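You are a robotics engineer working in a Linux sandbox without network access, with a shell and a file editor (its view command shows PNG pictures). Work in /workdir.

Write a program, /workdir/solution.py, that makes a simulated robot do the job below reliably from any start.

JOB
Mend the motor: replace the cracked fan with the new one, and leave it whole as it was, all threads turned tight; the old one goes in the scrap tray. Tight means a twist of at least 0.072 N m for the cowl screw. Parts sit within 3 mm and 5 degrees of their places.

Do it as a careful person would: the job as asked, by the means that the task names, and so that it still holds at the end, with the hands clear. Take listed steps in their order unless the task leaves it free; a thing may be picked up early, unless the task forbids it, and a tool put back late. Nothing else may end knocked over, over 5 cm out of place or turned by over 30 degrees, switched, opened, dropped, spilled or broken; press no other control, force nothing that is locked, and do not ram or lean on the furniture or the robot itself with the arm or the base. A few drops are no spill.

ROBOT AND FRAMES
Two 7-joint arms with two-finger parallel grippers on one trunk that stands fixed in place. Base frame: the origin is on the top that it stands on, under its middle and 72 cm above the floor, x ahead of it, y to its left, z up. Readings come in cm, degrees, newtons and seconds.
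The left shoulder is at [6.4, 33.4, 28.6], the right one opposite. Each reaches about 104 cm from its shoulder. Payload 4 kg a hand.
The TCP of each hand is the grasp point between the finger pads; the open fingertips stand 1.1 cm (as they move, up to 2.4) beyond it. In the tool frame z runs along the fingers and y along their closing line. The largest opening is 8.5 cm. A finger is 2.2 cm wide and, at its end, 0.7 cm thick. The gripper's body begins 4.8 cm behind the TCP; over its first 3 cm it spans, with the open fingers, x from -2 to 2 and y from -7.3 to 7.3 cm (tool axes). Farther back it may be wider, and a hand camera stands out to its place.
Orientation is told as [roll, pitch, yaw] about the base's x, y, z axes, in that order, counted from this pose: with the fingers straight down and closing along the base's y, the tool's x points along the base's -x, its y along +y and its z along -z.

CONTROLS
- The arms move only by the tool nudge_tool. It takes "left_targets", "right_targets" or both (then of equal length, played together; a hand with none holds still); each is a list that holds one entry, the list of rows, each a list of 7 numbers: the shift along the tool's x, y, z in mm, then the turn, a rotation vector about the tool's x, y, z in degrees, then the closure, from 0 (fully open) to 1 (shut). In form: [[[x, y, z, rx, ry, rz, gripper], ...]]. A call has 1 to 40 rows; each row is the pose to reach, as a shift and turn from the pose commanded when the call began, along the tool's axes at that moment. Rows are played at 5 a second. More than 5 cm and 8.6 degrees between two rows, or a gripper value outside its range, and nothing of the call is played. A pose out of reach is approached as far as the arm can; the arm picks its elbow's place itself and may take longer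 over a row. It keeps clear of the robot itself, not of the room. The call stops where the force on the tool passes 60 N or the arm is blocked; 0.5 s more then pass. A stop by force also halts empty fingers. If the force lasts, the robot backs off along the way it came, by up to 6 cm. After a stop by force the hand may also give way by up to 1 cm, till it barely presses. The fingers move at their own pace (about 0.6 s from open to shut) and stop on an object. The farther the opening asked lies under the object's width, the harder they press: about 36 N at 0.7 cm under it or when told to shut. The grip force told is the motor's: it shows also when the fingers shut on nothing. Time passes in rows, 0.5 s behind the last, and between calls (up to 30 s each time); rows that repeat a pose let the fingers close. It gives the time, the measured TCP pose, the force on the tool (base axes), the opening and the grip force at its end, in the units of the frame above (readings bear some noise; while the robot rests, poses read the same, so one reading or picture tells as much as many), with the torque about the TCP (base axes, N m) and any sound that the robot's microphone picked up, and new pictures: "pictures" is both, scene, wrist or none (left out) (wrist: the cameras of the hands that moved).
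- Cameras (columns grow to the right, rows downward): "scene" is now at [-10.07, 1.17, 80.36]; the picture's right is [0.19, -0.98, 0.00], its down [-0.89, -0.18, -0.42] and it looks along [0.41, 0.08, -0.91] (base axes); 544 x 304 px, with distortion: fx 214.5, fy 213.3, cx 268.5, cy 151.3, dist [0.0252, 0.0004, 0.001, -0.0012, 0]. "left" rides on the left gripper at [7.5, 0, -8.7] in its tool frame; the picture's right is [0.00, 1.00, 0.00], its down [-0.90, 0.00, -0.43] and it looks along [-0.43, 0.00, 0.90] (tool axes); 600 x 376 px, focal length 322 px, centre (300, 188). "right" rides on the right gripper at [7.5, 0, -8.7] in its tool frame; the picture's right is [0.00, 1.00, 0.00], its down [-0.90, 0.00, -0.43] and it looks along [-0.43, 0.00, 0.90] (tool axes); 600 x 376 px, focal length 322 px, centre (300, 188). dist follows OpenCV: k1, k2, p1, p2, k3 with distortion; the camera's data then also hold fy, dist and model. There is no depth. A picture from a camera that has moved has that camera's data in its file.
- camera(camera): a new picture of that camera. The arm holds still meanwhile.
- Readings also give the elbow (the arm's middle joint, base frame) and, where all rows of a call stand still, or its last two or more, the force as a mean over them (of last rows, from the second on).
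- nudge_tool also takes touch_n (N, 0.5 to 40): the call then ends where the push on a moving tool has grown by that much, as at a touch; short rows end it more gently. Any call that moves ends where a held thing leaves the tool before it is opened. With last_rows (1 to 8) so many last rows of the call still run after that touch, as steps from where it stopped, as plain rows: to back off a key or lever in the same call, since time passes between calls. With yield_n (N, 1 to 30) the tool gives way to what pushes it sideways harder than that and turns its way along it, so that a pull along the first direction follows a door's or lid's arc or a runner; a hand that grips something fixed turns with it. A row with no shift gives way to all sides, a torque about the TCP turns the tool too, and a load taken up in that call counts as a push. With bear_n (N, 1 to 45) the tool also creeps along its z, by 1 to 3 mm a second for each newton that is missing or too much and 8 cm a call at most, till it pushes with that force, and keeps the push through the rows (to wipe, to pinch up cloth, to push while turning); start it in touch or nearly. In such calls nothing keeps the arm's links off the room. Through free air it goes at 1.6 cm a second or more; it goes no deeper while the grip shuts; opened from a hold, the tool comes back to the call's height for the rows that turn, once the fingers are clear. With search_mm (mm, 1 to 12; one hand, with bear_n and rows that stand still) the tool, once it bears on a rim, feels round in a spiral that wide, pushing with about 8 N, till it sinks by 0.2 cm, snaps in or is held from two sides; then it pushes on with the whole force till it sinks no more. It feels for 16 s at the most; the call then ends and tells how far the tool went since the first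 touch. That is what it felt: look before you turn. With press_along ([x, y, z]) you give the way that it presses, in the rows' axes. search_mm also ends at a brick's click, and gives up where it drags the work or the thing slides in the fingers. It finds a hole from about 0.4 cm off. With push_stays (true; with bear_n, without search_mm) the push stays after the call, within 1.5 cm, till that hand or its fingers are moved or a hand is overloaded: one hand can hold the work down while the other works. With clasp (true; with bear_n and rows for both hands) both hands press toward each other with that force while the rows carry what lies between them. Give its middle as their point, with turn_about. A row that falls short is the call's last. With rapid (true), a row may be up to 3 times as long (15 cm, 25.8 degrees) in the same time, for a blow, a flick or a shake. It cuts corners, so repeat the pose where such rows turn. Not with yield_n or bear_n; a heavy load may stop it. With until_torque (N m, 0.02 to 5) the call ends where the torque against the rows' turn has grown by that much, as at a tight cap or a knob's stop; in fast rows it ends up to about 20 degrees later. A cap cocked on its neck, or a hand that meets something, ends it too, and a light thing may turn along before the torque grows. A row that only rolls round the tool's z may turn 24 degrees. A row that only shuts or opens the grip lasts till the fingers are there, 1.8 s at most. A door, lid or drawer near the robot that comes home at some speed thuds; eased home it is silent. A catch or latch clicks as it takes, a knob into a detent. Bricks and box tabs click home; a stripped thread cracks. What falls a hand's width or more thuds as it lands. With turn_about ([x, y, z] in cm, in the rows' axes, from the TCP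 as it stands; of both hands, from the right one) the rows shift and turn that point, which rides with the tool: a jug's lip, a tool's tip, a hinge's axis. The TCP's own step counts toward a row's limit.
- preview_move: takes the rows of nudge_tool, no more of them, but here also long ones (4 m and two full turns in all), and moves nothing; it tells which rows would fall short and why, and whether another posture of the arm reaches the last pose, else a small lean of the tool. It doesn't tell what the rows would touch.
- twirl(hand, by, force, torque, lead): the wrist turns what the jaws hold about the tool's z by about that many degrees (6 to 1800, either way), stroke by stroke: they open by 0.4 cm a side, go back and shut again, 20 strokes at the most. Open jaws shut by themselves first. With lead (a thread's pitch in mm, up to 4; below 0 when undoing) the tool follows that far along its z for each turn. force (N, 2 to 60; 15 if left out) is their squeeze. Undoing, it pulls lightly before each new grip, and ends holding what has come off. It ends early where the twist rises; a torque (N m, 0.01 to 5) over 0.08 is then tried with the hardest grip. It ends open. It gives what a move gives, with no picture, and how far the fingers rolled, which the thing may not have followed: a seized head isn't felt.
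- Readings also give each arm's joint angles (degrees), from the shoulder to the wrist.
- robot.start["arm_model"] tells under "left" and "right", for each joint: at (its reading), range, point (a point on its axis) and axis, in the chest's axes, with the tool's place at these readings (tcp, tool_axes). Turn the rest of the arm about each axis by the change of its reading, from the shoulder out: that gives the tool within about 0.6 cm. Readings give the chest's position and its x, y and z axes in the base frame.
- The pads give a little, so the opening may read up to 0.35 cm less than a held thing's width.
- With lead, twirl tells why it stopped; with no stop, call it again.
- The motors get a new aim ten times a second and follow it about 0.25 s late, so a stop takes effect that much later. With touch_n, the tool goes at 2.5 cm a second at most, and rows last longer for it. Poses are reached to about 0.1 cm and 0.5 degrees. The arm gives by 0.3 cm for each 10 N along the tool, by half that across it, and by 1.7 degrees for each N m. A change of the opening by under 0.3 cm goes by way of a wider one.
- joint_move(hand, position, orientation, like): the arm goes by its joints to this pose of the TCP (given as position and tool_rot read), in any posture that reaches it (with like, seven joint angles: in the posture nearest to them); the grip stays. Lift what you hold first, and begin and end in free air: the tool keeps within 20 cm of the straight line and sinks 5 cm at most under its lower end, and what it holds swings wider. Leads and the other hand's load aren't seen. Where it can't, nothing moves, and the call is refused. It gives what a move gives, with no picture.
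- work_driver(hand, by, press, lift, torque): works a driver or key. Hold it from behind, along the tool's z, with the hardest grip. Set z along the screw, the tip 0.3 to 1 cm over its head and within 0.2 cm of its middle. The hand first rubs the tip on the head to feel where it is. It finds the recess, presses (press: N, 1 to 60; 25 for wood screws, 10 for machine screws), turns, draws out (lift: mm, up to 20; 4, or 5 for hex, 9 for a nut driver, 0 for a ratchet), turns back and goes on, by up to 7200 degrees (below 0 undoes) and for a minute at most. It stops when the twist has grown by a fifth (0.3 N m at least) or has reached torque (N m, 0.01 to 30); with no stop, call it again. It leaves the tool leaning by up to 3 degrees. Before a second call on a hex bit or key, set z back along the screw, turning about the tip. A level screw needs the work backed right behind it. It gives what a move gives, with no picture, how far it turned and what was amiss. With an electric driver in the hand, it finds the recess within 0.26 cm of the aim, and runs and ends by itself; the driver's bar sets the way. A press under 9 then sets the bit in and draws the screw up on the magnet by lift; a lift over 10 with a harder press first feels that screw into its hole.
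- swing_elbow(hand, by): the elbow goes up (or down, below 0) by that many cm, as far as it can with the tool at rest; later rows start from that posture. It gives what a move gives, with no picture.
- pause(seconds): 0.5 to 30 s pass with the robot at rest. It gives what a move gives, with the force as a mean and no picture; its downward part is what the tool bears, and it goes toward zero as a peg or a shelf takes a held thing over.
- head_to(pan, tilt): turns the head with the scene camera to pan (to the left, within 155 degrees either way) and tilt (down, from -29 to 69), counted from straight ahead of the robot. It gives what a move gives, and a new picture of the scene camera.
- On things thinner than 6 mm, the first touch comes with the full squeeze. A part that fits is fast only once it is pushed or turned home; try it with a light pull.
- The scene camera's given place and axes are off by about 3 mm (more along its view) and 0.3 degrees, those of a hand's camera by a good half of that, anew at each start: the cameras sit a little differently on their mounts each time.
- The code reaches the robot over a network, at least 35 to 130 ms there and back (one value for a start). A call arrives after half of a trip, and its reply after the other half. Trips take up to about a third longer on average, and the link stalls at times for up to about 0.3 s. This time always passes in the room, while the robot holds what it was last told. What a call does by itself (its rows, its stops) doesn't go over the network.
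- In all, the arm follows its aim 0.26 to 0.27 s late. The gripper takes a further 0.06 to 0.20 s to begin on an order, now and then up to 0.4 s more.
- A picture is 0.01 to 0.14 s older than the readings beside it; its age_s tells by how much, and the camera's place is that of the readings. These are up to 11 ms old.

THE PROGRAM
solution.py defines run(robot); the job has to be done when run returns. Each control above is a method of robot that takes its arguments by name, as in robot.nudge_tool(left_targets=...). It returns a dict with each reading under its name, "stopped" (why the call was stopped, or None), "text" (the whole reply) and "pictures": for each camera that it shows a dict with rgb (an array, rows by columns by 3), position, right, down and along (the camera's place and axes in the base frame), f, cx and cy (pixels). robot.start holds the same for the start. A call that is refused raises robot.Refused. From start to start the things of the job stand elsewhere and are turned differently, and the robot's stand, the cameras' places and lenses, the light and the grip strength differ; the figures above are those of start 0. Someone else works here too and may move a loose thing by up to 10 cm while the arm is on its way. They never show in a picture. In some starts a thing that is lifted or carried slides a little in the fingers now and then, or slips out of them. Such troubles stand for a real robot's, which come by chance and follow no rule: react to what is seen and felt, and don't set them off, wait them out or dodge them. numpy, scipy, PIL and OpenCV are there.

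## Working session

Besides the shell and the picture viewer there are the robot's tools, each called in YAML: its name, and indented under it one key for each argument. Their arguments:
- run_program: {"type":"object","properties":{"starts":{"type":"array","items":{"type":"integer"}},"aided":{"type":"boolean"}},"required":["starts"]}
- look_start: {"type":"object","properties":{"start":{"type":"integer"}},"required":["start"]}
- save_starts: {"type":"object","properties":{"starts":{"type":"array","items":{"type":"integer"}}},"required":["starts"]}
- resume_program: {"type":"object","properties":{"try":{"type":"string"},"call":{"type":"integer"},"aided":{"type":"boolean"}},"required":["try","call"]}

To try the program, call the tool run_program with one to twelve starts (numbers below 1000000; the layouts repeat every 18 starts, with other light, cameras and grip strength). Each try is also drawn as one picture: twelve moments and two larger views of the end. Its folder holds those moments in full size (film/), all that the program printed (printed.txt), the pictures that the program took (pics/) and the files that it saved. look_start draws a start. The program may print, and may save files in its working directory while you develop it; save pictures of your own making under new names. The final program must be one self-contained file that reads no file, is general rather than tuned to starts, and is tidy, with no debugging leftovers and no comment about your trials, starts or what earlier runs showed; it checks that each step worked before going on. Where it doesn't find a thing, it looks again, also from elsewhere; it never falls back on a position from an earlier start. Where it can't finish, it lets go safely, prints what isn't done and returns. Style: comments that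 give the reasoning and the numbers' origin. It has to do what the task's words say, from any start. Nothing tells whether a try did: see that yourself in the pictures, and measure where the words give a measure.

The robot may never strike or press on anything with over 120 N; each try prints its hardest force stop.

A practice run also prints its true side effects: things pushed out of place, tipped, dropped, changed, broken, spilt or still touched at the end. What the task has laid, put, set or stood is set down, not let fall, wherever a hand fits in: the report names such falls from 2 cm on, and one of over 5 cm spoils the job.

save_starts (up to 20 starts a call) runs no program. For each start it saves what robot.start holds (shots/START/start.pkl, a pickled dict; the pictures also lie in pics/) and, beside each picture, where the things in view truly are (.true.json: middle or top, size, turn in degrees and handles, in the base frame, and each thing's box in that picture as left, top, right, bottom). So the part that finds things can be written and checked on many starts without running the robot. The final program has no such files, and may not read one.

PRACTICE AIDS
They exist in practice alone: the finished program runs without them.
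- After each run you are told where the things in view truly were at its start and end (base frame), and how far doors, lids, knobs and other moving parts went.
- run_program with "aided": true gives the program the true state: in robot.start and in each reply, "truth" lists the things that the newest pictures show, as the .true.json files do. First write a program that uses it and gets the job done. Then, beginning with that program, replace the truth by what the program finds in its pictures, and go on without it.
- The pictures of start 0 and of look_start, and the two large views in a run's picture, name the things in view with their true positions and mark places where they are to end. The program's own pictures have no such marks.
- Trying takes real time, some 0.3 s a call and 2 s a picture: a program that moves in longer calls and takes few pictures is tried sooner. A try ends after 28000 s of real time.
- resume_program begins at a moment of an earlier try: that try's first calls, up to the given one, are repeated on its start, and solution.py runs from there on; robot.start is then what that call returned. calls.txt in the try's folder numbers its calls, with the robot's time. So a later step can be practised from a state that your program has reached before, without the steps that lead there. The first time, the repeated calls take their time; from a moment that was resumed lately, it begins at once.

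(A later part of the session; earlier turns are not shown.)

```bash
cd /workdir; ls; ls src dev; wc -l src/*; cat src/a_geometry.py src/b_picture.py
```

```text
dev
pics
runs
shots
solution.py
src
start0
v
dev:
base.py
bundle.py
cal.pkl
crop.py
geo.py
kin.py
lib0.py
lr.sh
m1.py
m2.py
m3.py
pk.py
shapes.py
sheet.py
stub.py
t1.py
t2.py
t3.py
t4.py
t5.py
v1.py
v2.py
v3.py
v4.py
v5.py
v6.py
v7.py
v8.py
v9.py

src:
a_geometry.py
b_picture.py
c_vision.py
d_arm.py
e_job.py
f_run.py
   95 src/a_geometry.py
  137 src/b_picture.py
  284 src/c_vision.py
  194 src/d_arm.py
  554 src/e_job.py
   19 src/f_run.py
 1283 total
import cv2
import numpy as np
from scipy.optimize import least_squares
from scipy.spatial.transform import Rotation

# ------------------------------------------------------------------------------------ geometry

UP = np.array([0.0, 0.0, 1.0])


class Trouble(Exception):
    """A step that can't be made to work."""


class Stuck(Trouble):
    """A part that should be loose doesn't come off."""


class Slipped(Exception):
    """What an arm carried has left its fingers."""

    def __init__(self, arm):
        super().__init__(f'the {arm.load.name} slipped out of the fingers')
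        self.arm = arm


def wrap(angle, period=360.0):
    return (angle + period / 2) % period - period / 2


def direction(angle):
    return np.array([np.cos(np.radians(angle)), np.sin(np.radians(angle)), 0.0])


def angle_of(vector):
    return np.degrees(np.arctan2(vector[..., 1], vector[..., 0]))


def apart(a, b):
    """Distance as seen from above."""
    return np.linalg.norm(np.asarray(a)[..., :2] - np.asarray(b)[..., :2], axis=-1)


def rotation(vector):
    return Rotation.from_rotvec(vector, degrees=True).as_matrix()


def rotation_vector(matrix):
    return Rotation.from_matrix(matrix).as_rotvec(degrees=True)


class Pose:
    """A frame: its origin p, and its axes as the columns of R."""

    def __init__(self, p=(0, 0, 0), R=np.eye(3)):
        self.p, self.R = np.array(p, float), np.array(R, float)

    def __call__(self, points):
        return np.asarray(points, float) @ self.R.T + self.p

    def __matmul__(self, other):
        return Pose(self(other.p), self.R @ other.R)

    def inverse(self):
        return Pose(-self.R.T @ self.p, self.R.T)

    def shifted(self, by):
        return Pose(self.p + by, self.R)

    def changed(self, by):
        """Shifted by by[:3] along its own axes and turned by by[3:] about them."""
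        return self @ Pose(by[:3], rotation(by[3:]))

    @property
    def lean(self):
        """Rotation vector that tips the vertical onto the z axis, be that up or down."""
        axis = np.cross(UP, self.R[:, 2] * np.sign(self.R[2, 2]))
        size = np.linalg.norm(axis)
        return axis * np.degrees(np.arcsin(min(size, 1))) / max(size, 1e-9)

    @property
    def heading(self):
        """Where the x axis points once the lean is taken out. A hand's camera is on that side."""
        return angle_of(rotation(-self.lean) @ self.R[:, 0])


def standing(p, heading):
    """Frame of a thing that stands upright."""
    return Pose(p, rotation(UP * heading))


def hanging(p, heading, lean=(0, 0, 0)):
    """Frame of a hand with its fingers down."""
    return Pose(p, rotation(lean) @ rotation(UP * heading) @ np.diag([1.0, -1.0, -1.0]))


# ------------------------------------------------------------------------------------ pictures

# Colours are told apart in the plane of log(R/G) and log(B/G), where light and shade drop out
# and a camera's cast is a shift by 0.1 at most: hue range in degrees, least distance from grey.
HUES = {'green': (185, 232, 0.2), 'blue': (100, 152, 0.35), 'red': (-18, 14, 0.5),
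        'orange': (-66, -18, 0.27)}


class Picture:
    """A picture with its camera's place. For a hand camera, that is put right by the error of
    its mount, as far as the arm knows it by now."""

    def __init__(self, data, arm=None):
        self.arm = arm
        # The fingertips are about 13 cm from the lens, so each cm of opening frees 12 px a side.
        self.gap = 12.0 * arm.read('width') if arm else np.inf
        self.rgb = cv2.GaussianBlur(data['rgb'].astype(np.float32), (0, 0), 0.6)
        self.given = Pose(data['position'], np.array([data['right'], data['down'], data['along']]).T)
        self.focal = np.array([data['f'], data.get('fy', data['f'])])
        self.centre = np.array([data['cx'], data['cy']])
        self.dist = np.array(data.get('dist', np.zeros(5)), float)
        red, green, blue = np.moveaxis(self.rgb + 4, 2, 0)
        a, b = np.log(red / green), np.log(blue / green)
        hue, strength = np.degrees(np.arctan2(b, a)), np.hypot(a, b)
        self.masks = {name: ((hue - low) % 360 < high - low) & (strength > least)
                      for name, (low, high, least) in HUES.items()}
        # Black and white are judged against the bench, which takes the exposure out.
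        bench = self.masks['green']
        self.level = np.median(green[bench] if bench.sum() > 2000 else green)
        self.masks['white'] = (strength < 0.25) & (red > 0.8 * self.level)
        self.masks['dark'] = np.maximum(red, green) < 0.75 * self.level

    @property
    def camera(self):
        return self.given.changed(self.arm.mount) if self.arm else self.given

    def project(self, points, camera=None):
        """Pixels of points; those behind or far beside the camera come out far off the picture."""
        local = (camera or self.camera).inverse()(points)
        x, y = np.moveaxis(local[..., :2] / np.maximum(local[..., 2:], 1e-3), -1, 0)
        r2 = np.minimum(x * x + y * y, 3.0)
        k1, k2, p1, p2, k3 = self.dist
        scale = 1 + r2 * (k1 + r2 * (k2 + r2 * k3))
        bent = np.stack([x * scale + 2 * p1 * x * y + p2 * (r2 + 2 * x * x),
                         y * scale + 2 * p2 * x * y + p1 * (r2 + 2 * y * y)], -1)
        return np.where(r2[..., None] < 3.0, bent * self.focal + self.centre, -1e4)

    def sees(self, pixels, margin=2):
        """Whether pixels lie in the picture and are not behind the hand's own fingers, which
        fill its lower part except for the gap between them."""
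        rows, columns = self.rgb.shape[:2]
        x, y = pixels[..., 0], pixels[..., 1]
        inside = (x >= margin) & (x < columns - margin) & (y >= margin) & (y < rows - margin)
        return inside & ((y < 0.56 * rows) | (np.abs(x - self.centre[0]) < self.gap))

    def colours(self, pixels):
        """Colours between the pixels' centres, as shares of the bench's brightness."""
        grid = pixels.reshape(-1, pixels.shape[-2], 2).astype(np.float32)
        found = cv2.remap(self.rgb, grid, None, cv2.INTER_LINEAR, borderMode=cv2.BORDER_REPLICATE)
        return found.reshape(pixels.shape[:-1] + (3,)) / self.level

    def shows(self, colour, pixels):
        mask = self.masks[colour]
        x = np.clip(np.rint(pixels[..., 0]).astype(int), 0, mask.shape[1] - 1)
        y = np.clip(np.rint(pixels[..., 1]).astype(int), 0, mask.shape[0] - 1)
        return mask[y, x]


TRAY_HEIGHT = 4.0


class Bench:
    """Map of the bench in 1 cm cells: where it is bare, and how high things stand on it."""

    UNKNOWN_HEIGHT = 27.0       # as high as the tallest thing here, the standing leaflet

    def __init__(self):
        x, y = np.meshgrid(np.arange(-60.0, 111), np.arange(-105.0, 106), indexing='ij')
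        self.cells = np.stack([x, y, 0 * x], -1)
        self.bare = np.zeros(x.shape, bool)
        self.red = np.zeros(x.shape, bool)      # only the tray is red
        self.steepness = np.zeros(x.shape)
        self.things = {}        # name: (place, radius, height) of what has been recognised

    def add(self, picture):
        """The steepest view of a cell decides, as it is the least hidden and can't look in under
        anything. Older views count for a little less, as things may be moved."""
        pixels = picture.project(self.cells)
        rays = self.cells - picture.camera.p
        steepness = -rays[..., 2] / np.linalg.norm(rays, axis=-1)
        # The scene camera has the arms in its way, so it only fills in.
        steepness *= 1.0 if picture.arm else 0.6
        bare = picture.shows('green', pixels)
        self.steepness *= 0.995
        better = picture.sees(pixels) & (steepness > self.steepness) & (bare | bool(picture.arm))
        self.bare[better], self.steepness[better] = bare[better], steepness[better]
        self.red[better] = picture.shows('red', pixels)[better]

    def heights(self):
        """What is not bare counts as tall, unless it is a known thing or lies off the bench."""
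        taken = (~self.bare & ~self.red).astype(np.uint8)
        _, labels, stats, _ = cv2.connectedComponentsWithStats(self.bare.astype(np.uint8))
        outline = np.zeros_like(taken)
        if len(stats) > 1:
            largest = (labels == 1 + stats[1:, cv2.CC_STAT_AREA].argmax()).astype(np.uint8)
            cv2.fillConvexPoly(outline, cv2.convexHull(cv2.findNonZero(largest)), 1)
        taken &= cv2.erode(outline, np.ones((7, 7)))
        for place, radius, height in self.things.values():
            taken[apart(self.cells, place) < radius + 0.3 * height] = 0     # with what it hides
        heights = self.UNKNOWN_HEIGHT * cv2.morphologyEx(taken, cv2.MORPH_OPEN, np.ones((5, 5)))
        heights[self.red] = np.maximum(heights[self.red], TRAY_HEIGHT)
        for place, radius, height in self.things.values():
            near = apart(self.cells, place) < radius
            heights[near] = np.maximum(heights[near], height)
        return heights

    def back(self, front):
        """The way across the bench toward its back, given a place near its front edge."""
        bare = self.cells[self.bare & (apart(self.cells, front) < 45)]
        middle, (length, width), angle = cv2.minAreaRect(bare[:, :2].astype(np.float32))
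        across = direction(angle + 90 * (length > width))
        return across * np.sign((np.r_[middle, 0] - front) @ across)

    def index(self, points):
        cell = np.rint(np.asarray(points)[..., :2] - self.cells[0, 0, :2]).astype(int)
        return tuple(np.moveaxis(np.clip(cell, 0, np.array(self.bare.shape) - 1), -1, 0))

    def room(self, taken):
        """Each cell's distance from the nearest taken one."""
        return cv2.distanceTransform((~taken).astype(np.uint8), cv2.DIST_L2, cv2.DIST_MASK_PRECISE)

    def top_near(self, points, radius):
        beside = np.zeros_like(self.bare)
        beside[self.index(points)] = True
        return self.heights()[self.room(beside) <= radius].max()
```

```bash
cd /workdir; cat src/c_vision.py
```

```text
# ------------------------------------------------------------------------------ fitting shapes

def stroke(start, end, count):
    """Points on a straight line, short of its ends, and the way along it."""
    start, end = np.array(start, float), np.array(end, float)
    shares = (np.arange(count)[:, None] + 1) / (count + 1)
    return start + shares * (end - start), np.tile((end - start) / np.linalg.norm(end - start), (count, 1))


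def join(lines):
    return tuple(map(np.concatenate, zip(*lines)))


def ring(radius, z, count):
    angles = (np.arange(count) + 0.5) * 360 / count
    return (np.array([radius * direction(a) + z * UP for a in angles]),
            np.array([direction(a + 90) for a in angles]))


def spokes(inner, outer, z, number, count):
    return join(stroke(inner * direction(a) + z * UP, outer * direction(a) + z * UP, count)
                for a in np.arange(number) * 360 / number)


def oblong(x, y, z, count):
    corners = np.array([[x, -y, z], [x, y, z], [-x, y, z], [-x, -y, z]])
    return join(stroke(corners[i - 1], corners[i], count) for i in range(4))


def edge(line, colour, frame=Pose()):
    """The border of a face that lies to the left of the line and has more of that colour than
    what lies beyond. The face looks along the z axis of frame."""
    points, along = line
    count = len(points)
    return (frame(points), along @ frame.R.T, np.tile(frame.R[:, 2], (count, 1)),
            np.tile(np.array(colour, float), (count, 1)), np.zeros(count))


def bar(line, width, colour=(0, 0, 0)):
    """A thin bar. Without a colour, it only has to differ alike from both its sides."""
    return edge(line, colour)[:4] + (np.full(len(line[0]), width),)


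class Shape:
    """The edges and bars that a thing shows, as points in its own frame."""

    CLEAR = 0.08    # contrast that counts as seen: several times the grain of the worst camera

    def __init__(self, *marks):
        self.points, self.along, self.facing, self.colour, self.width = join(marks)

    def drawn(self, picture, pose):
        """Where the marks would be: pixels, the way across them, how far to both sides their
        contrast is taken, and whether the camera can see them."""
        points = pose(self.points)
        pixels = picture.project(points)
        along = picture.project(pose(self.points + 0.02 * self.along)) - pixels
        along /= np.linalg.norm(along, axis=1, keepdims=True) + 1e-9
        rays = picture.camera.p - points
        distance = np.linalg.norm(rays, axis=1)
        facing = np.sum(rays * (self.facing @ pose.R.T), 1) > 0.08 * distance
        sides = 1.0 + 0.5 * self.width * picture.focal[0] / distance
        return pixels, along[:, ::-1] * [1, -1], sides, facing & picture.sees(pixels, 4)

    def contrast(self, picture, pixels, across, sides):
        middle = picture.colours(pixels)
        left, right = (picture.colours(pixels + way * across * sides[:, None]) for way in (1, -1))
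        ridge = np.sqrt(np.maximum(np.sum((middle - left) * (middle - right), -1), 0))
        ridge *= np.sum((2 * middle - left - right) * self.colour, -1) >= 0
        return np.where(self.width > 0, ridge, np.sum((left - right) * self.colour, -1))

    def slide(self, picture, poses, reach):
        """Slides the drawing of each pose over the picture, by up to reach pixels. Returns the
        pose and the shift that fit best. A mark that should show but doesn't counts against."""
        steps = np.arange(-reach, reach + 0.1)
        shifts = np.stack(np.meshgrid(steps, steps), -1).reshape(-1, 1, 2)
        best = (-np.inf,)
        for pose in poses:
            pixels, across, sides, shown = self.drawn(picture, pose)
            contrast = np.maximum(self.contrast(picture, pixels + shifts, across, sides), 0)
            scores = (np.tanh(contrast / (2 * self.CLEAR)) - 0.3) @ shown
            if scores.max() > best[0]:
                best = (scores.max(), pose, shifts[scores.argmax(), 0])
        return best[1:]

    def match(self, picture, pose, reach, shift=0):
        """Looks across each mark for its place, to a fraction of a pixel. Returns these places,
        the way across, and a weight from 1 (just where expected) to 0 (not found)."""
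        pixels, across, sides, shown = self.drawn(picture, pose)
        steps = np.arange(-reach, reach + 0.1, 0.25)[:, None]
        contrast = self.contrast(picture, pixels + shift + steps[..., None] * across, across, sides)
        peak = (contrast * (1 - 0.5 * (steps / reach) ** 2)).argmax(0)
        height = contrast[peak, np.arange(len(peak))]
        crest = np.maximum(contrast - 0.7 * height, 0) * (np.abs(steps - steps[peak, 0]) < 1.3)
        offset = np.sum(crest * steps, 0) / (crest.sum(0) + 1e-9)
        found = shown & (height > self.CLEAR) & (height > 1.05 * np.maximum(contrast[0], contrast[-1]))
        return pixels + shift + across * offset[:, None], across, found / (1 + (3 * offset / reach) ** 2)

    def fit(self, pictures, placed, spread, shift=0):
        """Least squares for the unknowns of placed, which gives the thing's pose for each picture.
        spread is how far each may be from 0. Returns them, and the share of marks that agree."""
        unknown = np.zeros(len(spread))
        for reach in (4.0, 3.0, 2.0, 2.0, 2.0):
            matches = [self.match(picture, pose, reach, shift)
                       for picture, pose in zip(pictures, placed(unknown * spread))]
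            shift = 0

            def misses(guess):
                return np.concatenate([0.5 * guess] + [
                    np.sum((picture.project(pose(self.points)) - places) * across, 1) * np.sqrt(weights)
                    for picture, pose, (places, across, weights)
                    in zip(pictures, placed(guess * spread), matches)])
            unknown = least_squares(misses, unknown, method='lm').x
        shown = sum(self.drawn(picture, pose)[3].sum() for picture, pose in zip(pictures, placed(unknown * spread)))
        return unknown * spread, sum(np.sum(weights > 0.4) for _, _, weights in matches) / max(shown, 20)

    def place(self, picture, poses, reach, spread, pivot=Pose()):
        """The best of poses, refined. It may shift along and turn about the axes of pivot, a frame
        that rides with it, as far as spread says."""
        pose, shift = self.slide(picture, poses, reach)

        def placed(change):
            return [(pose @ pivot).changed(change) @ pivot.inverse()]
        change, share = self.fit([picture], placed, np.array(spread, float), shift)
        return placed(change)[0], share


def spots(picture, looks, near, within):
    """Likely places of a thing, the best first, with a score up to 1. Each entry of looks is a
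    colour that has to show (or with 'not' must not), at some height, between two radii around the
    thing's axis. The shares multiply, so that no single colour makes a find."""
    step = 0.5
    offsets = np.arange(-within - 15, within + 15, step)
    cells = np.stack(np.meshgrid(near[0] + offsets, near[1] + offsets, [0.0]), -1)[:, :, 0]
    scores = (apart(cells, near) < within).astype(np.float32)
    for colour, z, inner, outer in looks:
        pixels = picture.project(cells + z * UP)
        shows = picture.shows(colour.split()[-1], pixels) ^ colour.startswith('not')
        shows = np.where(picture.sees(pixels), shows, 0.15 if inner == 0 else 0.5).astype(np.float32)
        radii = step * np.hypot(*np.indices((2 * int(outer / step) + 1,) * 2) - int(outer / step))
        kernel = ((radii >= inner) & (radii <= outer)).astype(np.float32)
        scores *= cv2.filter2D(shows, -1, kernel / kernel.sum())
    found = []
    while len(found) < 3 and scores.max() > 0.02:
        found.append((scores.max(), cells[np.unravel_index(scores.argmax(), scores.shape)]))
        scores[apart(cells, found[-1][1]) < 8] = 0
    return found


# ----------------------------------------------------------------------------------- the things
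# Sizes are measured from hand camera pictures of the parts, to about 0.02 cm for the marks.

SCREW_OUT, SCREW_TOP = 5.8, 13.2    # tight screw heads: from the axis along the ears, and height
LUG_END = 6.9                       # the lugs under the ears end this far from the axis
STAND_TOP, TRAY_FLOOR = 7.0, 0.4
RED, GREY = np.array([1.0, 0, 0]), np.full(3, 1 / 3)


def grille(z, colour=(0, 0, 0)):
    return bar(join([ring(2.87, z, 36), ring(3.66, z, 44), spokes(2.2, 4.2, z, 6, 6)]), 0.2, colour)


def wall(z, way):
    """The cowl's outline: its foot on the side that faces the camera, its top on the other."""
    points, along, _, colour, width = edge(ring(4.59, z, 50), (0, -1, 0))
    return points, along, way * points * [1, 1, 0] / 4.59, colour, width


def around(line, colour, number, frame=Pose()):
    return [edge(line, colour, standing((0, 0, 0), a) @ frame) for a in np.arange(number) * 360 / number]


def prong(root, end, half_width, z, count):
    corners = [[root, -half_width, z], [end, -half_width, z], [end, half_width, z], [root, half_width, z]]
    return join(stroke(a, b, count) for a, b in zip(corners, corners[1:]))


def fan_shape(against_bench):
    """Disc, hub, bore and ten blades. The bore is shorter along x, as the shaft is along the ears."""
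    return Shape(edge(ring(3.6, 0.22, 50), against_bench), edge(ring(1.19, 2.2, 16), GREY),
                 edge(oblong(0.32, 0.435, 2.2, 5), -GREY), bar(spokes(2.1, 3.5, 1.0, 10, 4), 0.12, GREY))


class Kind:
    """A kind of thing. Its frame has its origin in the middle of its foot, with z up. All kinds
    look the same after half a turn."""

    def __init__(self, name, looks, shape, least, radius, height, foot=0.0, round_=True,
                 give=(1, 1, 0, 0, 0, 10), seat=None, width=None, opening=None, grip_height=0.0):
        self.name, self.looks, self.shape = name, looks, shape
        self.least = least      # share of its marks that must agree; wrong fits stay below it
        self.radius, self.height, self.round = radius, height, round_
        self.foot, self.seat = foot, seat   # the height of its origin off the motor, and on it
        self.give = give        # how far a fit off the motor may shift (cm) and turn it (degrees)
        self.width, self.opening, self.grip_height = width, opening, grip_height

    def fitted(self, picture, poses, leeway, give):
        """Its pose if it is within leeway cm of one of poses, however it is turned, or None."""
        distance = np.linalg.norm(poses[0]([0, 0, self.height]) - picture.camera.p)
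        # A round thing's middle shows at any turn. The turn comes next, and is chosen once more
        # when all else fits, as only a few marks tell one blade or spoke from the next.
        for step, reach in ((180 if self.round else 6, np.ceil(leeway * picture.focal[0] / distance)),
                            (4, 2), (12 if self.round else 90, 0)):
            turned = [pose.changed([0, 0, 0, 0, 0, a]) for pose in poses for a in range(0, 180, step)]
            pose, share = self.shape.place(picture, turned, reach, give, Pose(UP * self.grip_height))
            poses = [pose]
        return pose if share >= self.least else None

    def find(self, picture, near, within):
        """Its pose if it stands upright within so many cm of near, or None."""
        for _, place in spots(picture, self.looks, near, within):
            # The colours tell its middle to about a seventh of its size.
            pose = self.fitted(picture, [standing(place + self.foot * UP, 0)], 0.6 + 0.2 * self.radius, self.give)
            if pose:
                return pose
        return None

    def on_motor(self, picture, motor):
        """Its pose if it is on the motor, be it home or lying askew on top, or None."""
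        seat, give = motor.shifted(UP * self.seat), (0.5, 0.5, 0.5, 4, 4, 10)
        askew = [seat.changed([0, 0, z, x, y, 0]) for z in (0.7, 1.5, 2.3) for x in (-10, 0, 10) for y in (-10, 0, 10)]
        return self.fitted(picture, [seat], 0.5, give) or self.fitted(picture, askew, 1.5, give)

    def held(self, picture, hand, grip):
        """Its frame in the hand's frame, or None. The pads fix it along y, but between them it can
        slide and swing, so a poor fit is tried again from all such places."""
        pads = Pose([0, 0, 1.5])
        slid = [[x, 0, z, 0, swing, 0] for x in np.arange(-0.6, 0.7, 0.3) for z in np.arange(-0.3, 1.6, 0.3)
                for swing in np.arange(-18, 19, 3)]
        best, most = None, self.least
        for changes, reach in (([np.zeros(6)], 8), (slid, 3)):
            poses = [(hand @ pads).changed(change) @ pads.inverse() @ grip for change in changes]
            pose, share = self.shape.place(picture, poses, reach, (0.3, 0.2, 0.3, 1, 3, 3), grip.inverse() @ pads)
            if share >= most:
                best, most = hand.inverse() @ pose, share
            if most >= self.least + 0.15:
                break
        return best


# The motor is known by its plate and by its cowl's grille high above that. x runs along the ears.
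MOTOR = Kind('motor', [('orange', 1.2, 0, 8), ('green', 0, 10, 14), ('dark', 15.8, 0, 4.2)],
             Shape(edge(oblong(8.475, 7.475, 1.2, 30), RED), grille(15.8, (0, 0, 1))),
             least=0.55, radius=7.0, height=17.0)
# Cowl and fans are held by the knob or hub, with the fingertips 0.2 cm short of grille or blades.
COWL = Kind('cowl', [('dark', 2.5, 0, 4.5), ('not green', 4.6, 0, 1.2), ('not dark', 2.5, 6.5, 8),
                     ('green', 0, 7.5, 9)],
            Shape(grille(3.35), wall(0.2, 1), wall(3.16, -1),
                  *around(prong(4.9, 6.72, 0.96, 0.3, 4), (0, -1, 0), 2)),
            least=0.45, radius=6.8, height=4.6, seat=12.4, width=2.8, opening=4.6, grip_height=6.0)
FAN = dict(radius=3.7, height=2.2, seat=12.9, width=2.4, opening=4.2, grip_height=3.7)
NEW_FAN = Kind('new fan', [('white', 0.6, 0, 3.4), ('not white', 0, 4.2, 5.5), ('green', 0, 4.2, 5.5)],
               fan_shape(RED), least=0.6, **FAN)
OLD_FAN = Kind('cracked fan', [('orange', 0.6, 0, 3.4), ('not orange', 0, 4.2, 5.5)],
               fan_shape((1, -1, 0)), least=0.4, **FAN)
# The driver's origin is its bit's tip. Black pads face along x, a white cross is on top, and the
# way bar runs along y. In its stand it may lean by 2 degrees.
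PAD = Pose((2.124, 0, 15.71), rotation([0, 90, 0]))
DRIVER = Kind('driver', [('blue', 12.5, 0, 2), ('blue', 17, 0, 2), ('blue', 22, 0, 2), ('not blue', 17, 3.5, 6),
                         ('green', 0, 10, 14)],
              Shape(*around(oblong(3.225, 1.29, 0, 14), (0, 0, -1), 2, PAD),
                    *around(prong(0.11, 0.5, 0.11, 21.9, 2), RED, 4)),
              least=0.7, radius=3.2, height=21.9, foot=0.8, round_=False, give=(1, 1, 0.1, 1.5, 1.5, 10),
              width=4.2, opening=6.6, grip_height=18.6)
TRAY = Kind('scrap tray', [('red', 3, 0, 8), ('not red', 3, 9.5, 12)],
            Shape(edge(oblong(8, 7, TRAY_HEIGHT, 16), (1, -1, 0))),
            least=0.75, radius=7.0, height=TRAY_HEIGHT, round_=False)
FAN_IN_TRAY = [('orange', 1.0, 0, 3.4), ('red', TRAY_FLOOR, 4.2, 5.0)]
STAND_HOLE = Shape(edge(ring(0.47, STAND_TOP, 24), -GREY))


def way_bar(picture, driver):
    """Whether the driver is set to drive in, and on which side (1 or -1 along its y) the bar
    sticks out. It drives in with the green end pushed in, and then the red end shows."""
    ends = driver([[[0, side * y, z] for y in (2.8, 3.0) for z in (9.8, 10.1, 10.4)] for side in (1, -1)])
    red, green, blue = np.log(np.median(picture.colours(picture.project(ends)), 1) + 0.04).T
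    # 2 log G - log R - log B is over 1.05 on the green end and under 0.7 on the bench;
    # log R - log G is over 0.75 on the red end and under 0.5 on the orange plate.
    for drives_in, tint, least in ((False, 2 * green - red - blue, 0.85), (True, red - green, 0.62)):
        if tint.max() > least:
            return drives_in, 1 - 2 * tint.argmax()
    raise Trouble("the driver's way bar can't be made out")
```

```bash
cd /workdir; cat src/d_arm.py src/f_run.py
```

```text
# ---------------------------------------------------------------------------------------- arms

# From arm_model: the wrist lies 31 cm behind the TCP, and links of 42.1 and 31.4 cm with an
# elbow that bends by 2 to 145 degrees keep it 24.3 to 73.5 cm from the shoulder.
HAND_LENGTH, NEAREST, FARTHEST = 31.0, 24.3, 73.5
TOP_HEIGHT = 49.0       # higher up, the wrist can't keep the fingers pointing down
FINGER_DEPTH = 2.4      # the fingertips stand up to this far beyond the TCP
CAMERA_OUT = 10.5       # how far the hand camera sticks out sideways ...
CAMERA_UP = 6.0         # ... from this far above the TCP on
WIDEST = 8.5
LEVEL_TOOL = np.diag([-1.0, 1.0, -1.0])     # the tool's axes at roll, pitch and yaw 0


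class Arm:
    """One arm. It works with the elbow up and the fingers down, so that its posture follows from
    the TCP's place and the hand's heading alone."""

    def __init__(self, job, name):
        self.job, self.robot, self.name = job, job.robot, name
        start = job.robot.start
        model = start['arm_model'][name]
        chest = Pose(start['chest position'], np.array(start['chest axes']).T)
        joints = chest(model['point'])
        self.shoulder = np.array([joints[0, 0], joints[0, 1], joints[1, 2]])
        self.swing_sign = np.sign(model['axis'][0][2])  # +1: joint 1 counts as bearings do
        self.closure = 0.0
        self.load = None        # the kind of part in the fingers ...
        self.grip = None        # ... and its frame in the tool's frame
        self.mount = np.zeros(6)
        self.calibrated = False

    def read(self, what):
        return np.array(self.job.readings[f'{self.name}_{what}'])

    @property
    def pose(self):
        turn = Rotation.from_euler('xyz', self.read('tool_rot'), degrees=True).as_matrix()
        return Pose(self.read('position'), turn @ LEVEL_TOOL)

    def bearing(self, p):
        return angle_of(np.asarray(p) - self.shoulder)

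    def twist(self, pose):
        """The last joint's angle in this pose; it is 0 with the camera away from the shoulder."""
        return wrap(pose.heading - self.bearing(pose.p))

    def slack(self, pose):
        """By how many cm the pose is within reach."""
        span = np.linalg.norm(pose([0, 0, -HAND_LENGTH]) - self.shoulder)
        return min(span - NEAREST, FARTHEST - span)

    def leaning(self, p, heading):
        """The most upright pose at p that is within reach: a lean moves the wrist in or out."""
        axis = direction(self.bearing(p) + 90)
        for tilt in sorted(np.arange(-24.0, 25.0), key=abs):
            pose = hanging(p, heading, axis * tilt)
            if self.slack(pose) >= 1.0:
                return pose
        return hanging(p, heading)

    def nudge(self, rows, **options):
        rows = [[float(x) for x in row] + [self.closure] for row in rows]
        reply = self.job.call('nudge_tool', **{f'{self.name}_targets': [rows]}, **options)
        if self.load and self.read('width') < self.load.width - 1.0:
            raise Slipped(self)
        return reply

    def rows_to(self, poses):
        steps = [self.pose.inverse() @ pose for pose in poses]
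        return [np.r_[step.p * 10, rotation_vector(step.R)] for step in steps]

    def follow(self, path, stride=4.0, **options):
        """Goes through the poses of path in even rows, with short ones at both ends so that
        nothing jerks. Returns why it was stopped, if it was."""
        path = [self.pose] + list(path)
        steps = [a.inverse() @ b for a, b in zip(path, path[1:])]
        turns = [rotation_vector(step.R) for step in steps]
        # Rows may differ by 5 cm and 8.6 degrees; 7 degrees leave room for the pose's error.
        marks = np.cumsum([0] + [max(np.linalg.norm(step.p) / stride, np.linalg.norm(turn) / 7, 1e-6)
                                 for step, turn in zip(steps, turns)])
        count = int(np.ceil(marks[-1]))
        paces = np.ones(count) if count < 3 else np.r_[0.35, np.ones(count), 0.35]
        poses = []
        for mark in np.cumsum(paces) / paces.sum() * marks[-1]:
            i = min(np.searchsorted(marks, mark) - 1, len(steps) - 1)
            share = (mark - marks[i]) / (marks[i + 1] - marks[i])
            poses.append(path[i].changed(np.r_[steps[i].p, turns[i]] * share))
        # 24 rows turn by less than half a turn, so a rotation vector can't be taken the other way.
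        for part in np.array_split(np.arange(len(poses)), np.ceil(len(poses) / 24)):
            stopped = self.nudge(self.rows_to([poses[i] for i in part]), **options)['stopped']
            if stopped:
                return stopped
        return None

    def move(self, *path, stride=4.0):
        """A move through free air, which has to arrive."""
        stopped = self.follow(path, stride)
        miss = self.pose.inverse() @ path[-1]
        if stopped or np.linalg.norm(miss.p) > 1.5 or np.linalg.norm(rotation_vector(miss.R)) > 5:
            raise Trouble(f'the {self.name} arm did not arrive ({stopped or "out of reach"})')

    def rise(self, by, stride=4.0):
        self.move(self.pose.shifted(UP * by), stride=stride)

    def settle(self, goal, point=(0, 0, 0), within=0.06):
        """Brings a point that rides with the tool to where goal has it. Poses are reached to
        0.1 cm and 0.5 degrees only, but are read far better, so the miss is sent again. Small
        errors of angle are made up for by a shift, as the joints don't follow tiny turns."""
        for _ in range(6):
            now = self.pose
            miss = goal(point) - now(point)
            if np.linalg.norm(rotation_vector(now.R.T @ goal.R)) > 0.8 or np.linalg.norm(miss) > 1:
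                self.follow([goal])
            elif np.linalg.norm(miss * [1, 1, 0.4]) > within:
                self.follow([now.shifted(miss)])
            else:
                break

    def feel(self, shift, newtons, stride=0.2):
        """Goes along shift in short rows till something is touched. Returns whether it was."""
        return bool(self.follow([self.pose.shifted(shift)], stride, touch_n=newtons))

    def bear(self, newtons, rows, roll=0.0, **options):
        """Presses along the tool's z for so many rows, rolling by roll degrees in each."""
        return self.nudge([[0, 0, 0, 0, 0, roll * (i + 1)] for i in range(rows)],
                          bear_n=newtons, **options)

    def open_to(self, width):
        self.load = self.grip = None
        self.closure = 1 - width / WIDEST
        self.nudge([np.zeros(6)] * 2)

    def shut(self):
        self.closure = 1.0
        self.nudge([np.zeros(6)] * 2)
        return self.read('width')

    def straighten(self):
        """Brings the arm into the plane through its shoulder and hand, with the last joint in the
        middle of its range. Left to itself the arm twists its upper arm and may end at a joint's
        limit. This is done high up, as a move by the joints may sag by 5 cm."""
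        now = self.pose
        height = min(max(now.p[2], 40.0 + (self.grip.p[2] if self.load else 0)), TOP_HEIGHT)
        self.follow([now.shifted(UP * (height - now.p[2]))])
        bearing = self.bearing(now.p)
        # Close to the shoulder the joints may find no way; further out they do.
        for out in (0, 6, 12):
            goal = self.leaning(np.r_[now.p[:2], height] + out * direction(bearing), bearing)
            turn = Rotation.from_matrix(goal.R @ LEVEL_TOOL).as_euler('xyz', degrees=True)
            try:
                self.job.call('joint_move', hand=self.name, position=goal.p.tolist(), orientation=turn.tolist(),
                              like=[float(self.swing_sign * bearing), 5, 0, 85, 0, 90, 0])
                return
            except self.robot.Refused:
                continue

    def route(self, start, end):
        """Points from start to end: the straight line, bent round the trunk and the shoulders."""
        line = np.linspace(start, end, int(apart(start, end) / 1.5) + 5)
        for centre, radius in self.job.pillars():
            radius = min(radius, apart(start, centre), apart(end, centre))
            if apart(line, centre).min() < radius - 0.2:
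                inside = np.flatnonzero(apart(line, centre) < radius - 0.1)
                first, last = angle_of(line[[inside[0] - 1, inside[-1] + 1]] - centre)
                # The first joint can't pass straight behind, so round the own shoulder no wrap.
                swing = last - first if centre is self.shoulder else wrap(last - first)
                arc = [centre + radius * direction(first + swing * share)
                       for share in np.linspace(0, 1, int(abs(swing) / 6) + 2)]
                line = np.vstack([line[:inside[0]], arc, line[inside[-1] + 1:]])
        return line

    def travel(self, goal):
        """Up, across at the least height that clears all on the way, and down to goal."""
        self.job.make_way(self, self.route(self.pose.p, goal.p))
        joints = np.abs(self.read('joint angles'))
        # Joints 3 and 7 end at 175 degrees. A load is swung about only where it has to be.
        if joints[2] > (110 if self.load else 60) or max(joints[6], abs(self.twist(self.pose))) > 150:
            self.straighten()
        now = self.pose
        line = self.route(now.p, goal.p)
        top = self.job.bench.top_near
        height = max(top(line, 8.0) + FINGER_DEPTH, top(line, CAMERA_OUT + 1.5) - CAMERA_UP)
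        if self.load:
            height = max(height, top(line, self.load.radius + 1.5) + self.grip.p[2] + 0.6)
        height = min(height + 2.0, TOP_HEIGHT)
        path = [now.shifted(UP * max(height - now.p[2], 0))]
        for share, p in zip(np.linspace(0, 1, len(line)), line):
            z = np.interp(share, [0, 1], [path[0].p[2], max(goal.p[2], height)])
            heading = self.bearing(p) + np.interp(share, [0, 1], [self.twist(now), self.twist(goal)])
            pose = hanging([p[0], p[1], z], heading, now.lean + share * (goal.lean - now.lean))
            path.append(pose if self.slack(pose) >= 1.0 else self.leaning(pose.p, heading))
        self.move(*path, goal, stride=3.0 if self.load else 4.5)



def run(robot):
    job = Job(robot)
    steps = [('find the motor, the driver, the new fan and the tray', job.survey),
             ('undo the cowl screws', job.loosen_screws),
             ('take the cowl off', job.remove_cowl),
             ('put the cracked fan in the scrap tray', job.scrap_old_fan),
             ('fit the new fan', job.fit_new_fan),
             ('put the cowl back', job.refit_cowl),
             ('tighten the cowl screws and put the driver back', job.tighten_screws)]
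    for number, (_, step) in enumerate(steps):
        try:
            job.persist(step)
        except (Trouble, Slipped, robot.Refused) as trouble:
            print(f'Stopped: {trouble}. Not done:', '; '.join(name for name, _ in steps[number:]))
            job.let_go()
            return
    print('The motor is mended, and the cracked fan is in the scrap tray.')
```

```bash
cd /workdir; sed -n 1,290p src/e_job.py
```

```text
# ---------------------------------------------------------------------- finding and handling

def is_home(pose, seat):
    """Whether a part sits where it belongs. The job allows 0.3 cm and 5 degrees."""
    miss = seat.inverse() @ pose
    return (np.linalg.norm(miss.p) < 0.3 and np.linalg.norm(miss.lean) < 4
            and abs(wrap(miss.heading, 180)) < 4)


class Workplace:
    """The robot at its bench: what it knows of the things there, and how it handles them."""

    def __init__(self, robot):
        self.robot, self.readings = robot, robot.start
        self.arms = [Arm(self, 'left'), Arm(self, 'right')]
        self.trunk = np.array(robot.start['chest position'])
        self.bench = Bench()
        self.pictures = []
        self.where = {}         # kind: its pose as last seen or left
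        self.making_way = False

    def call(self, control, **arguments):
        reply = getattr(self.robot, control)(**arguments)
        if 'left_position' in reply:
            self.readings = reply
        return reply

    @property
    def motor(self):
        return self.where[MOTOR]

    def note(self, kind, pose):
        self.where[kind] = pose
        self.bench.things[kind.name] = (pose.p, kind.radius, pose.p[2] + kind.height)

    def other(self, arm):
        return self.arms[arm is self.arms[0]]

    # Choosing hands and headings.

    def pillars(self):
        """Trunk and shoulders, with the distance that a passing hand and its camera keep."""
        return [(self.trunk, 16.0)] + [(arm.shoulder, 16.0) for arm in self.arms]

    def discomfort(self, arm, poses):
        """How awkward poses of about one height are: for the last joint, for the reach, and for
        the room that the camera and the gripper's sides have."""
        heights, z = self.bench.heights(), poses[0].p[2]
        lens_room, side_room = self.bench.room(heights > z + CAMERA_UP - 1), self.bench.room(heights > z + 3)
        costs = []
        for pose in poses:
            cost = (arm.twist(pose) / 100) ** 4 + max(0, 2.0 - arm.slack(pose)) + np.linalg.norm(pose.lean) / 8
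            lens, sides = pose([CAMERA_OUT - 2, 0, 0]), pose([[0, 5, 0], [0, -5, 0]])
            for centre, _ in self.pillars():
                cost += max(0, 13.0 - apart(lens, centre)) + max(0, 14.0 - apart(pose.p, centre))
            cost += max(0, 7.0 - lens_room[self.bench.index(lens)])
            costs.append(cost + max(0, 4.0 - side_room[self.bench.index(sides)].min()))
        return np.array(costs)

    def best(self, arm, poses):
        return poses[self.discomfort(arm, poses).argmin()]

    def easiest(self, arm, p):
        return self.best(arm, [arm.leaning(p, heading) for heading in range(0, 360, 15)])

    def hand_for(self, *places, fine=True):
        """The arm that is most at ease at all these places of the TCP. Fine work goes to the one
        whose camera is calibrated, unless that is much worse off."""
        def cost(arm):
            total = -(3.0 if fine else 0.6) * arm.calibrated
            for p in places:
                total += self.discomfort(arm, [self.easiest(arm, p)])[0]
                # Reaching past the trunk brings the forearm close to it.
                total += max(0, 12.0 - apart(np.linspace(arm.shoulder, p, 30), self.trunk).min())
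            return total
        return min(self.arms, key=cost)

    def make_way(self, worker, line):
        """Moves the other arm aside if it is near the worker's way, best to where it is out of the
        way of all the work. It isn't parked toward the bench's back, where the wall is."""
        idle = self.other(worker)

        def distance(p, places):
            lanes = np.linspace(worker.shoulder, places, 10).reshape(-1, 3)
            return apart(np.linspace(idle.shoulder, p, 7)[3:, None], lanes).min()
        now = idle.pose.p
        # Two hands with their cameras need 21 cm between them; 26 leaves a margin.
        if self.making_way or distance(now, line) > 26:
            return
        work = np.vstack([line] + [place for place, _, _ in self.bench.things.values()])
        back = self.bench.back(self.where[MOTOR].p if MOTOR in self.where else line[-1])
        places = [np.r_[(idle.shoulder + 27 * direction(a))[:2], 42.0] for a in range(-150, 151, 10)]
        places = [p for p in places if (p - idle.shoulder) @ back < 3 and apart(p, self.trunk) > 22]
        place = max(places, key=lambda p: min(distance(p, line), 30) + 0.5 * min(distance(p, work), 34)
                    - 0.03 * apart(p, now))
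        if distance(place, line) > distance(now, line) + 2:
            self.making_way = True
            try:
                idle.travel(hanging(place, idle.bearing(place)))
            finally:
                self.making_way = False

    # Looking.

    def look(self, arm):
        picture = Picture(self.call('camera', camera=arm.name)['pictures'][arm.name], arm)
        self.pictures.append(picture)
        if not arm.load:
            self.bench.add(picture)
        return picture

    def look_round(self):
        """Three pictures of the head's camera, which together cover the bench."""
        pictures = [Picture(self.call('head_to', pan=pan, tilt=65)['pictures']['scene']) for pan in (60, -60, 0)]
        for picture in pictures:
            self.bench.add(picture)
        return pictures

    def look_down(self, arm, place, height):
        """A picture from above place. What the hand holds hides the picture's lower part, so a
        laden hand stands back by 4 cm."""
        pose = self.easiest(arm, np.r_[place[:2], height])
        if arm.load:
            pose = arm.leaning(pose([-4, 0, 0]), pose.heading)
        arm.travel(pose)
        return self.look(arm)

    def within_reach(self, arm, p):
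        return 15 < apart(p, arm.shoulder) < 76 and apart(p, self.trunk) > 12

    def outlooks(self, arm, last):
        """Pictures to search in, from ever more places: the newest ones, the head's, and then the
        hand's from high over the bench, beginning where the thing was last."""
        yield self.pictures[-3:]
        yield self.look_round()
        places = self.bench.cells[::22, ::22][self.bench.bare[::22, ::22]]
        places = [p for p in [last, *sorted(places, key=lambda p: apart(p, last))]
                  if any(self.within_reach(hand, p) for hand in ([arm] if arm else self.arms))]
        for place in places[:7]:
            yield [self.look_down(arm or self.hand_for(place + 42 * UP, fine=False), place, 42.0)]

    def locate(self, kind, arm=None):
        """Looks closely at the likeliest places till the thing is found."""
        tried = []

        def guesses():
            if kind in self.where:
                yield self.where[kind].p
            last = self.where.get(kind) or self.where.get(MOTOR) or self.arms[0].pose
            for pictures in self.outlooks(arm, last.p * [1, 1, 0]):
                found = [spot for picture in pictures for spot in spots(picture, kind.looks, self.trunk, 105)]
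                found = [p for _, p in sorted(found, key=lambda spot: -spot[0])
                         if any(self.within_reach(hand, p) for hand in self.arms)]
                for _ in range(2):
                    yield from [p for p in found if all(apart(p, q) > 5 for q in tried)][:1]
        for place in guesses():
            tried.append(place)
            height = max(kind.height + 20, 28 if kind is TRAY else 0)
            picture = self.look_down(arm or self.hand_for(np.r_[place[:2], kind.height], fine=False), place, height)
            pose = self.sight(kind, picture, place, 14)
            if pose:
                return self.note(kind, pose)
        raise Trouble(f'the {kind.name} is nowhere to be seen')

    def sight(self, kind, picture, near, within):
        """The thing's pose if the picture shows it near there, on the motor or off it."""
        if kind.seat and apart(near, self.motor.p) < 5:
            pose, seat = kind.on_motor(picture, self.motor), self.motor.shifted(UP * kind.seat)
            if pose:
                # The seat is known better than one picture can tell it.
                return seat if is_home(pose, seat) else pose
        return kind.find(picture, near, within)

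    def calibrate(self, arm):
        """Fits the motor's place and the error of the camera's mount together. An error of the
        mount turns with the hand while the motor stays, and two heights tell a shift from a
        tilt, so six views give both to about 0.03 cm."""
        motor = self.motor
        pictures = []
        for height, twist in ((45, 0), (45, 120), (31, 120), (31, 0), (31, -120), (45, -120)):
            arm.travel(arm.leaning(motor.p + UP * height, arm.bearing(motor.p) + twist))
            pictures.append(self.look(arm))
        # A first fit that knows nothing of the mount is a few pixels off in the other views.
        seen = [MOTOR.fitted(picture, [motor], 1.0, MOTOR.give) for picture in pictures]
        pictures = [picture for picture, pose in zip(pictures, seen) if pose]
        if len(pictures) < 4:
            raise Trouble("the motor can't be measured")
        motor = standing(np.median([pose.p for pose in seen if pose], 0), motor.heading)

        def placed(change):
            return [picture.given @ picture.given.changed(change[:6]).inverse() @ motor.changed(change[6:])
                    for picture in pictures]
        # The mount is off by about 0.17 cm and 0.17 degrees.
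        change, _ = MOTOR.shape.fit(pictures, placed, np.array([0.17] * 6 + [1, 1, 0, 0, 0, 3]))
        arm.mount, arm.calibrated = change[:6], True
        self.note(MOTOR, motor.changed(change[6:]))

    # Taking and setting down.

    def grasp(self, arm, kind):
        """The hand's pose for holding the thing. The fingers close along the driver's bar and
        along the cowl's ears, so that the camera sees a pad, or both screws."""
        thing = self.where[kind]
        p = thing([0, 0, kind.grip_height])
        headings = thing.heading + np.array({COWL: (90, 270), DRIVER: (0, 180)}.get(kind, range(0, 360, 18)))
        poses = [hanging(p, heading, thing.lean) for heading in headings]
        if arm.slack(poses[0]) < 1.0:
            poses = [arm.leaning(p, heading) for heading in headings]
        return self.best(arm, poses)

    def approach(self, arm, kind):
        """Goes to 5 cm over the thing until a picture from there shows it just as expected, as
        it may have been moved meanwhile. Returns the pose for holding it."""
        above = UP * (max(kind.height - kind.grip_height, 0) + 5.0)
        for _ in range(6):
            planned = self.grasp(arm, kind)
            arm.closure = 1 - kind.opening / WIDEST
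            arm.travel(planned.shifted(above))
            expected = self.where[kind]
            seen = self.sight(kind, self.look(arm), expected.p, 8)
            if not seen:
                self.locate(kind, arm)
                continue
            turn = wrap(seen.heading - expected.heading, 180)
            self.note(kind, seen)
            if apart(seen([0, 0, kind.grip_height]), planned.p) < 1.0 and abs(turn) < 10:
                lean = planned.lean + seen.lean - expected.lean
                grasp = hanging(seen([0, 0, kind.grip_height]), planned.heading + turn, lean)
                arm.settle(grasp.shifted(above), within=0.1)
                return grasp
        raise Trouble(f"the {kind.name} doesn't stay where it is seen")

    def take(self, arm, kind):
        """Grips the thing and lifts it clear of what it stood on or in."""
        for _ in range(4):
            grasp = self.approach(arm, kind)
            thing = self.where[kind]
            if not arm.feel(grasp.p - arm.pose.p, 8.0, 0.5):
                arm.settle(grasp)
                if abs(arm.shut() - kind.width) < 0.4:
                    break
            arm.open_to(kind.opening + 1.0)
            arm.rise(6.0, 2.0)
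        else:
            raise Trouble(f"the {kind.name} can't be gripped")
        arm.load, arm.grip = kind, arm.pose.inverse() @ thing
        # Nothing here weighs over 3 N, so 12 N mean that it is still fastened.
        axis = thing.R[:, 2]
        if arm.feel(axis * 2.0, 12.0, 0.4):
            arm.move(grasp, stride=0.3)
            self.release(arm, thing)
            raise Stuck(f"the {kind.name} doesn't come off")
        del self.bench.things[kind.name]
        arm.move(arm.pose.shifted(axis * (8.0 if kind is DRIVER else 3.0)), stride=2.0)
        return self.check_grip(arm)

    def check_grip(self, arm):
        """Measures where the load is in the fingers now, as it may have slid."""
        picture = self.look(arm)
        arm.grip = arm.load.held(picture, arm.pose, arm.grip) or arm.grip
        return picture

    def release(self, arm, pose):
        kind = arm.load
        arm.open_to(kind.opening)
        self.note(kind, pose)
        arm.rise(9.0 if kind is DRIVER else 6.0)

    def holding(self, arm, place, headings):
        """The easiest way to have the load upright at place: the load's pose."""
        hand = self.best(arm, [standing(place, heading) @ arm.grip.inverse() for heading in headings])
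        return hand @ arm.grip

    def bring(self, arm, pose, above):
        """Carries the load to so many cm over pose, and makes sure of its place in the hand."""
        arm.travel(pose.shifted(UP * above) @ arm.grip.inverse())
        return self.check_grip(arm)

    def aim(self, arm, pose, above):
        arm.settle(pose.shifted(UP * above) @ arm.grip.inverse(), arm.grip.p)

    def set_down(self, arm, place):
        """Lowers the load till it stands at place. If it meets something before, it is kept.
        Returns whether it was set down."""
        kind = arm.load
        pose = self.holding(arm, place, range(0, 360, 15))
        # At the end of its reach the hand has to lean, and the load lands on its rim first.
        lean = arm.leaning((pose @ arm.grip.inverse()).p, 0).lean
```

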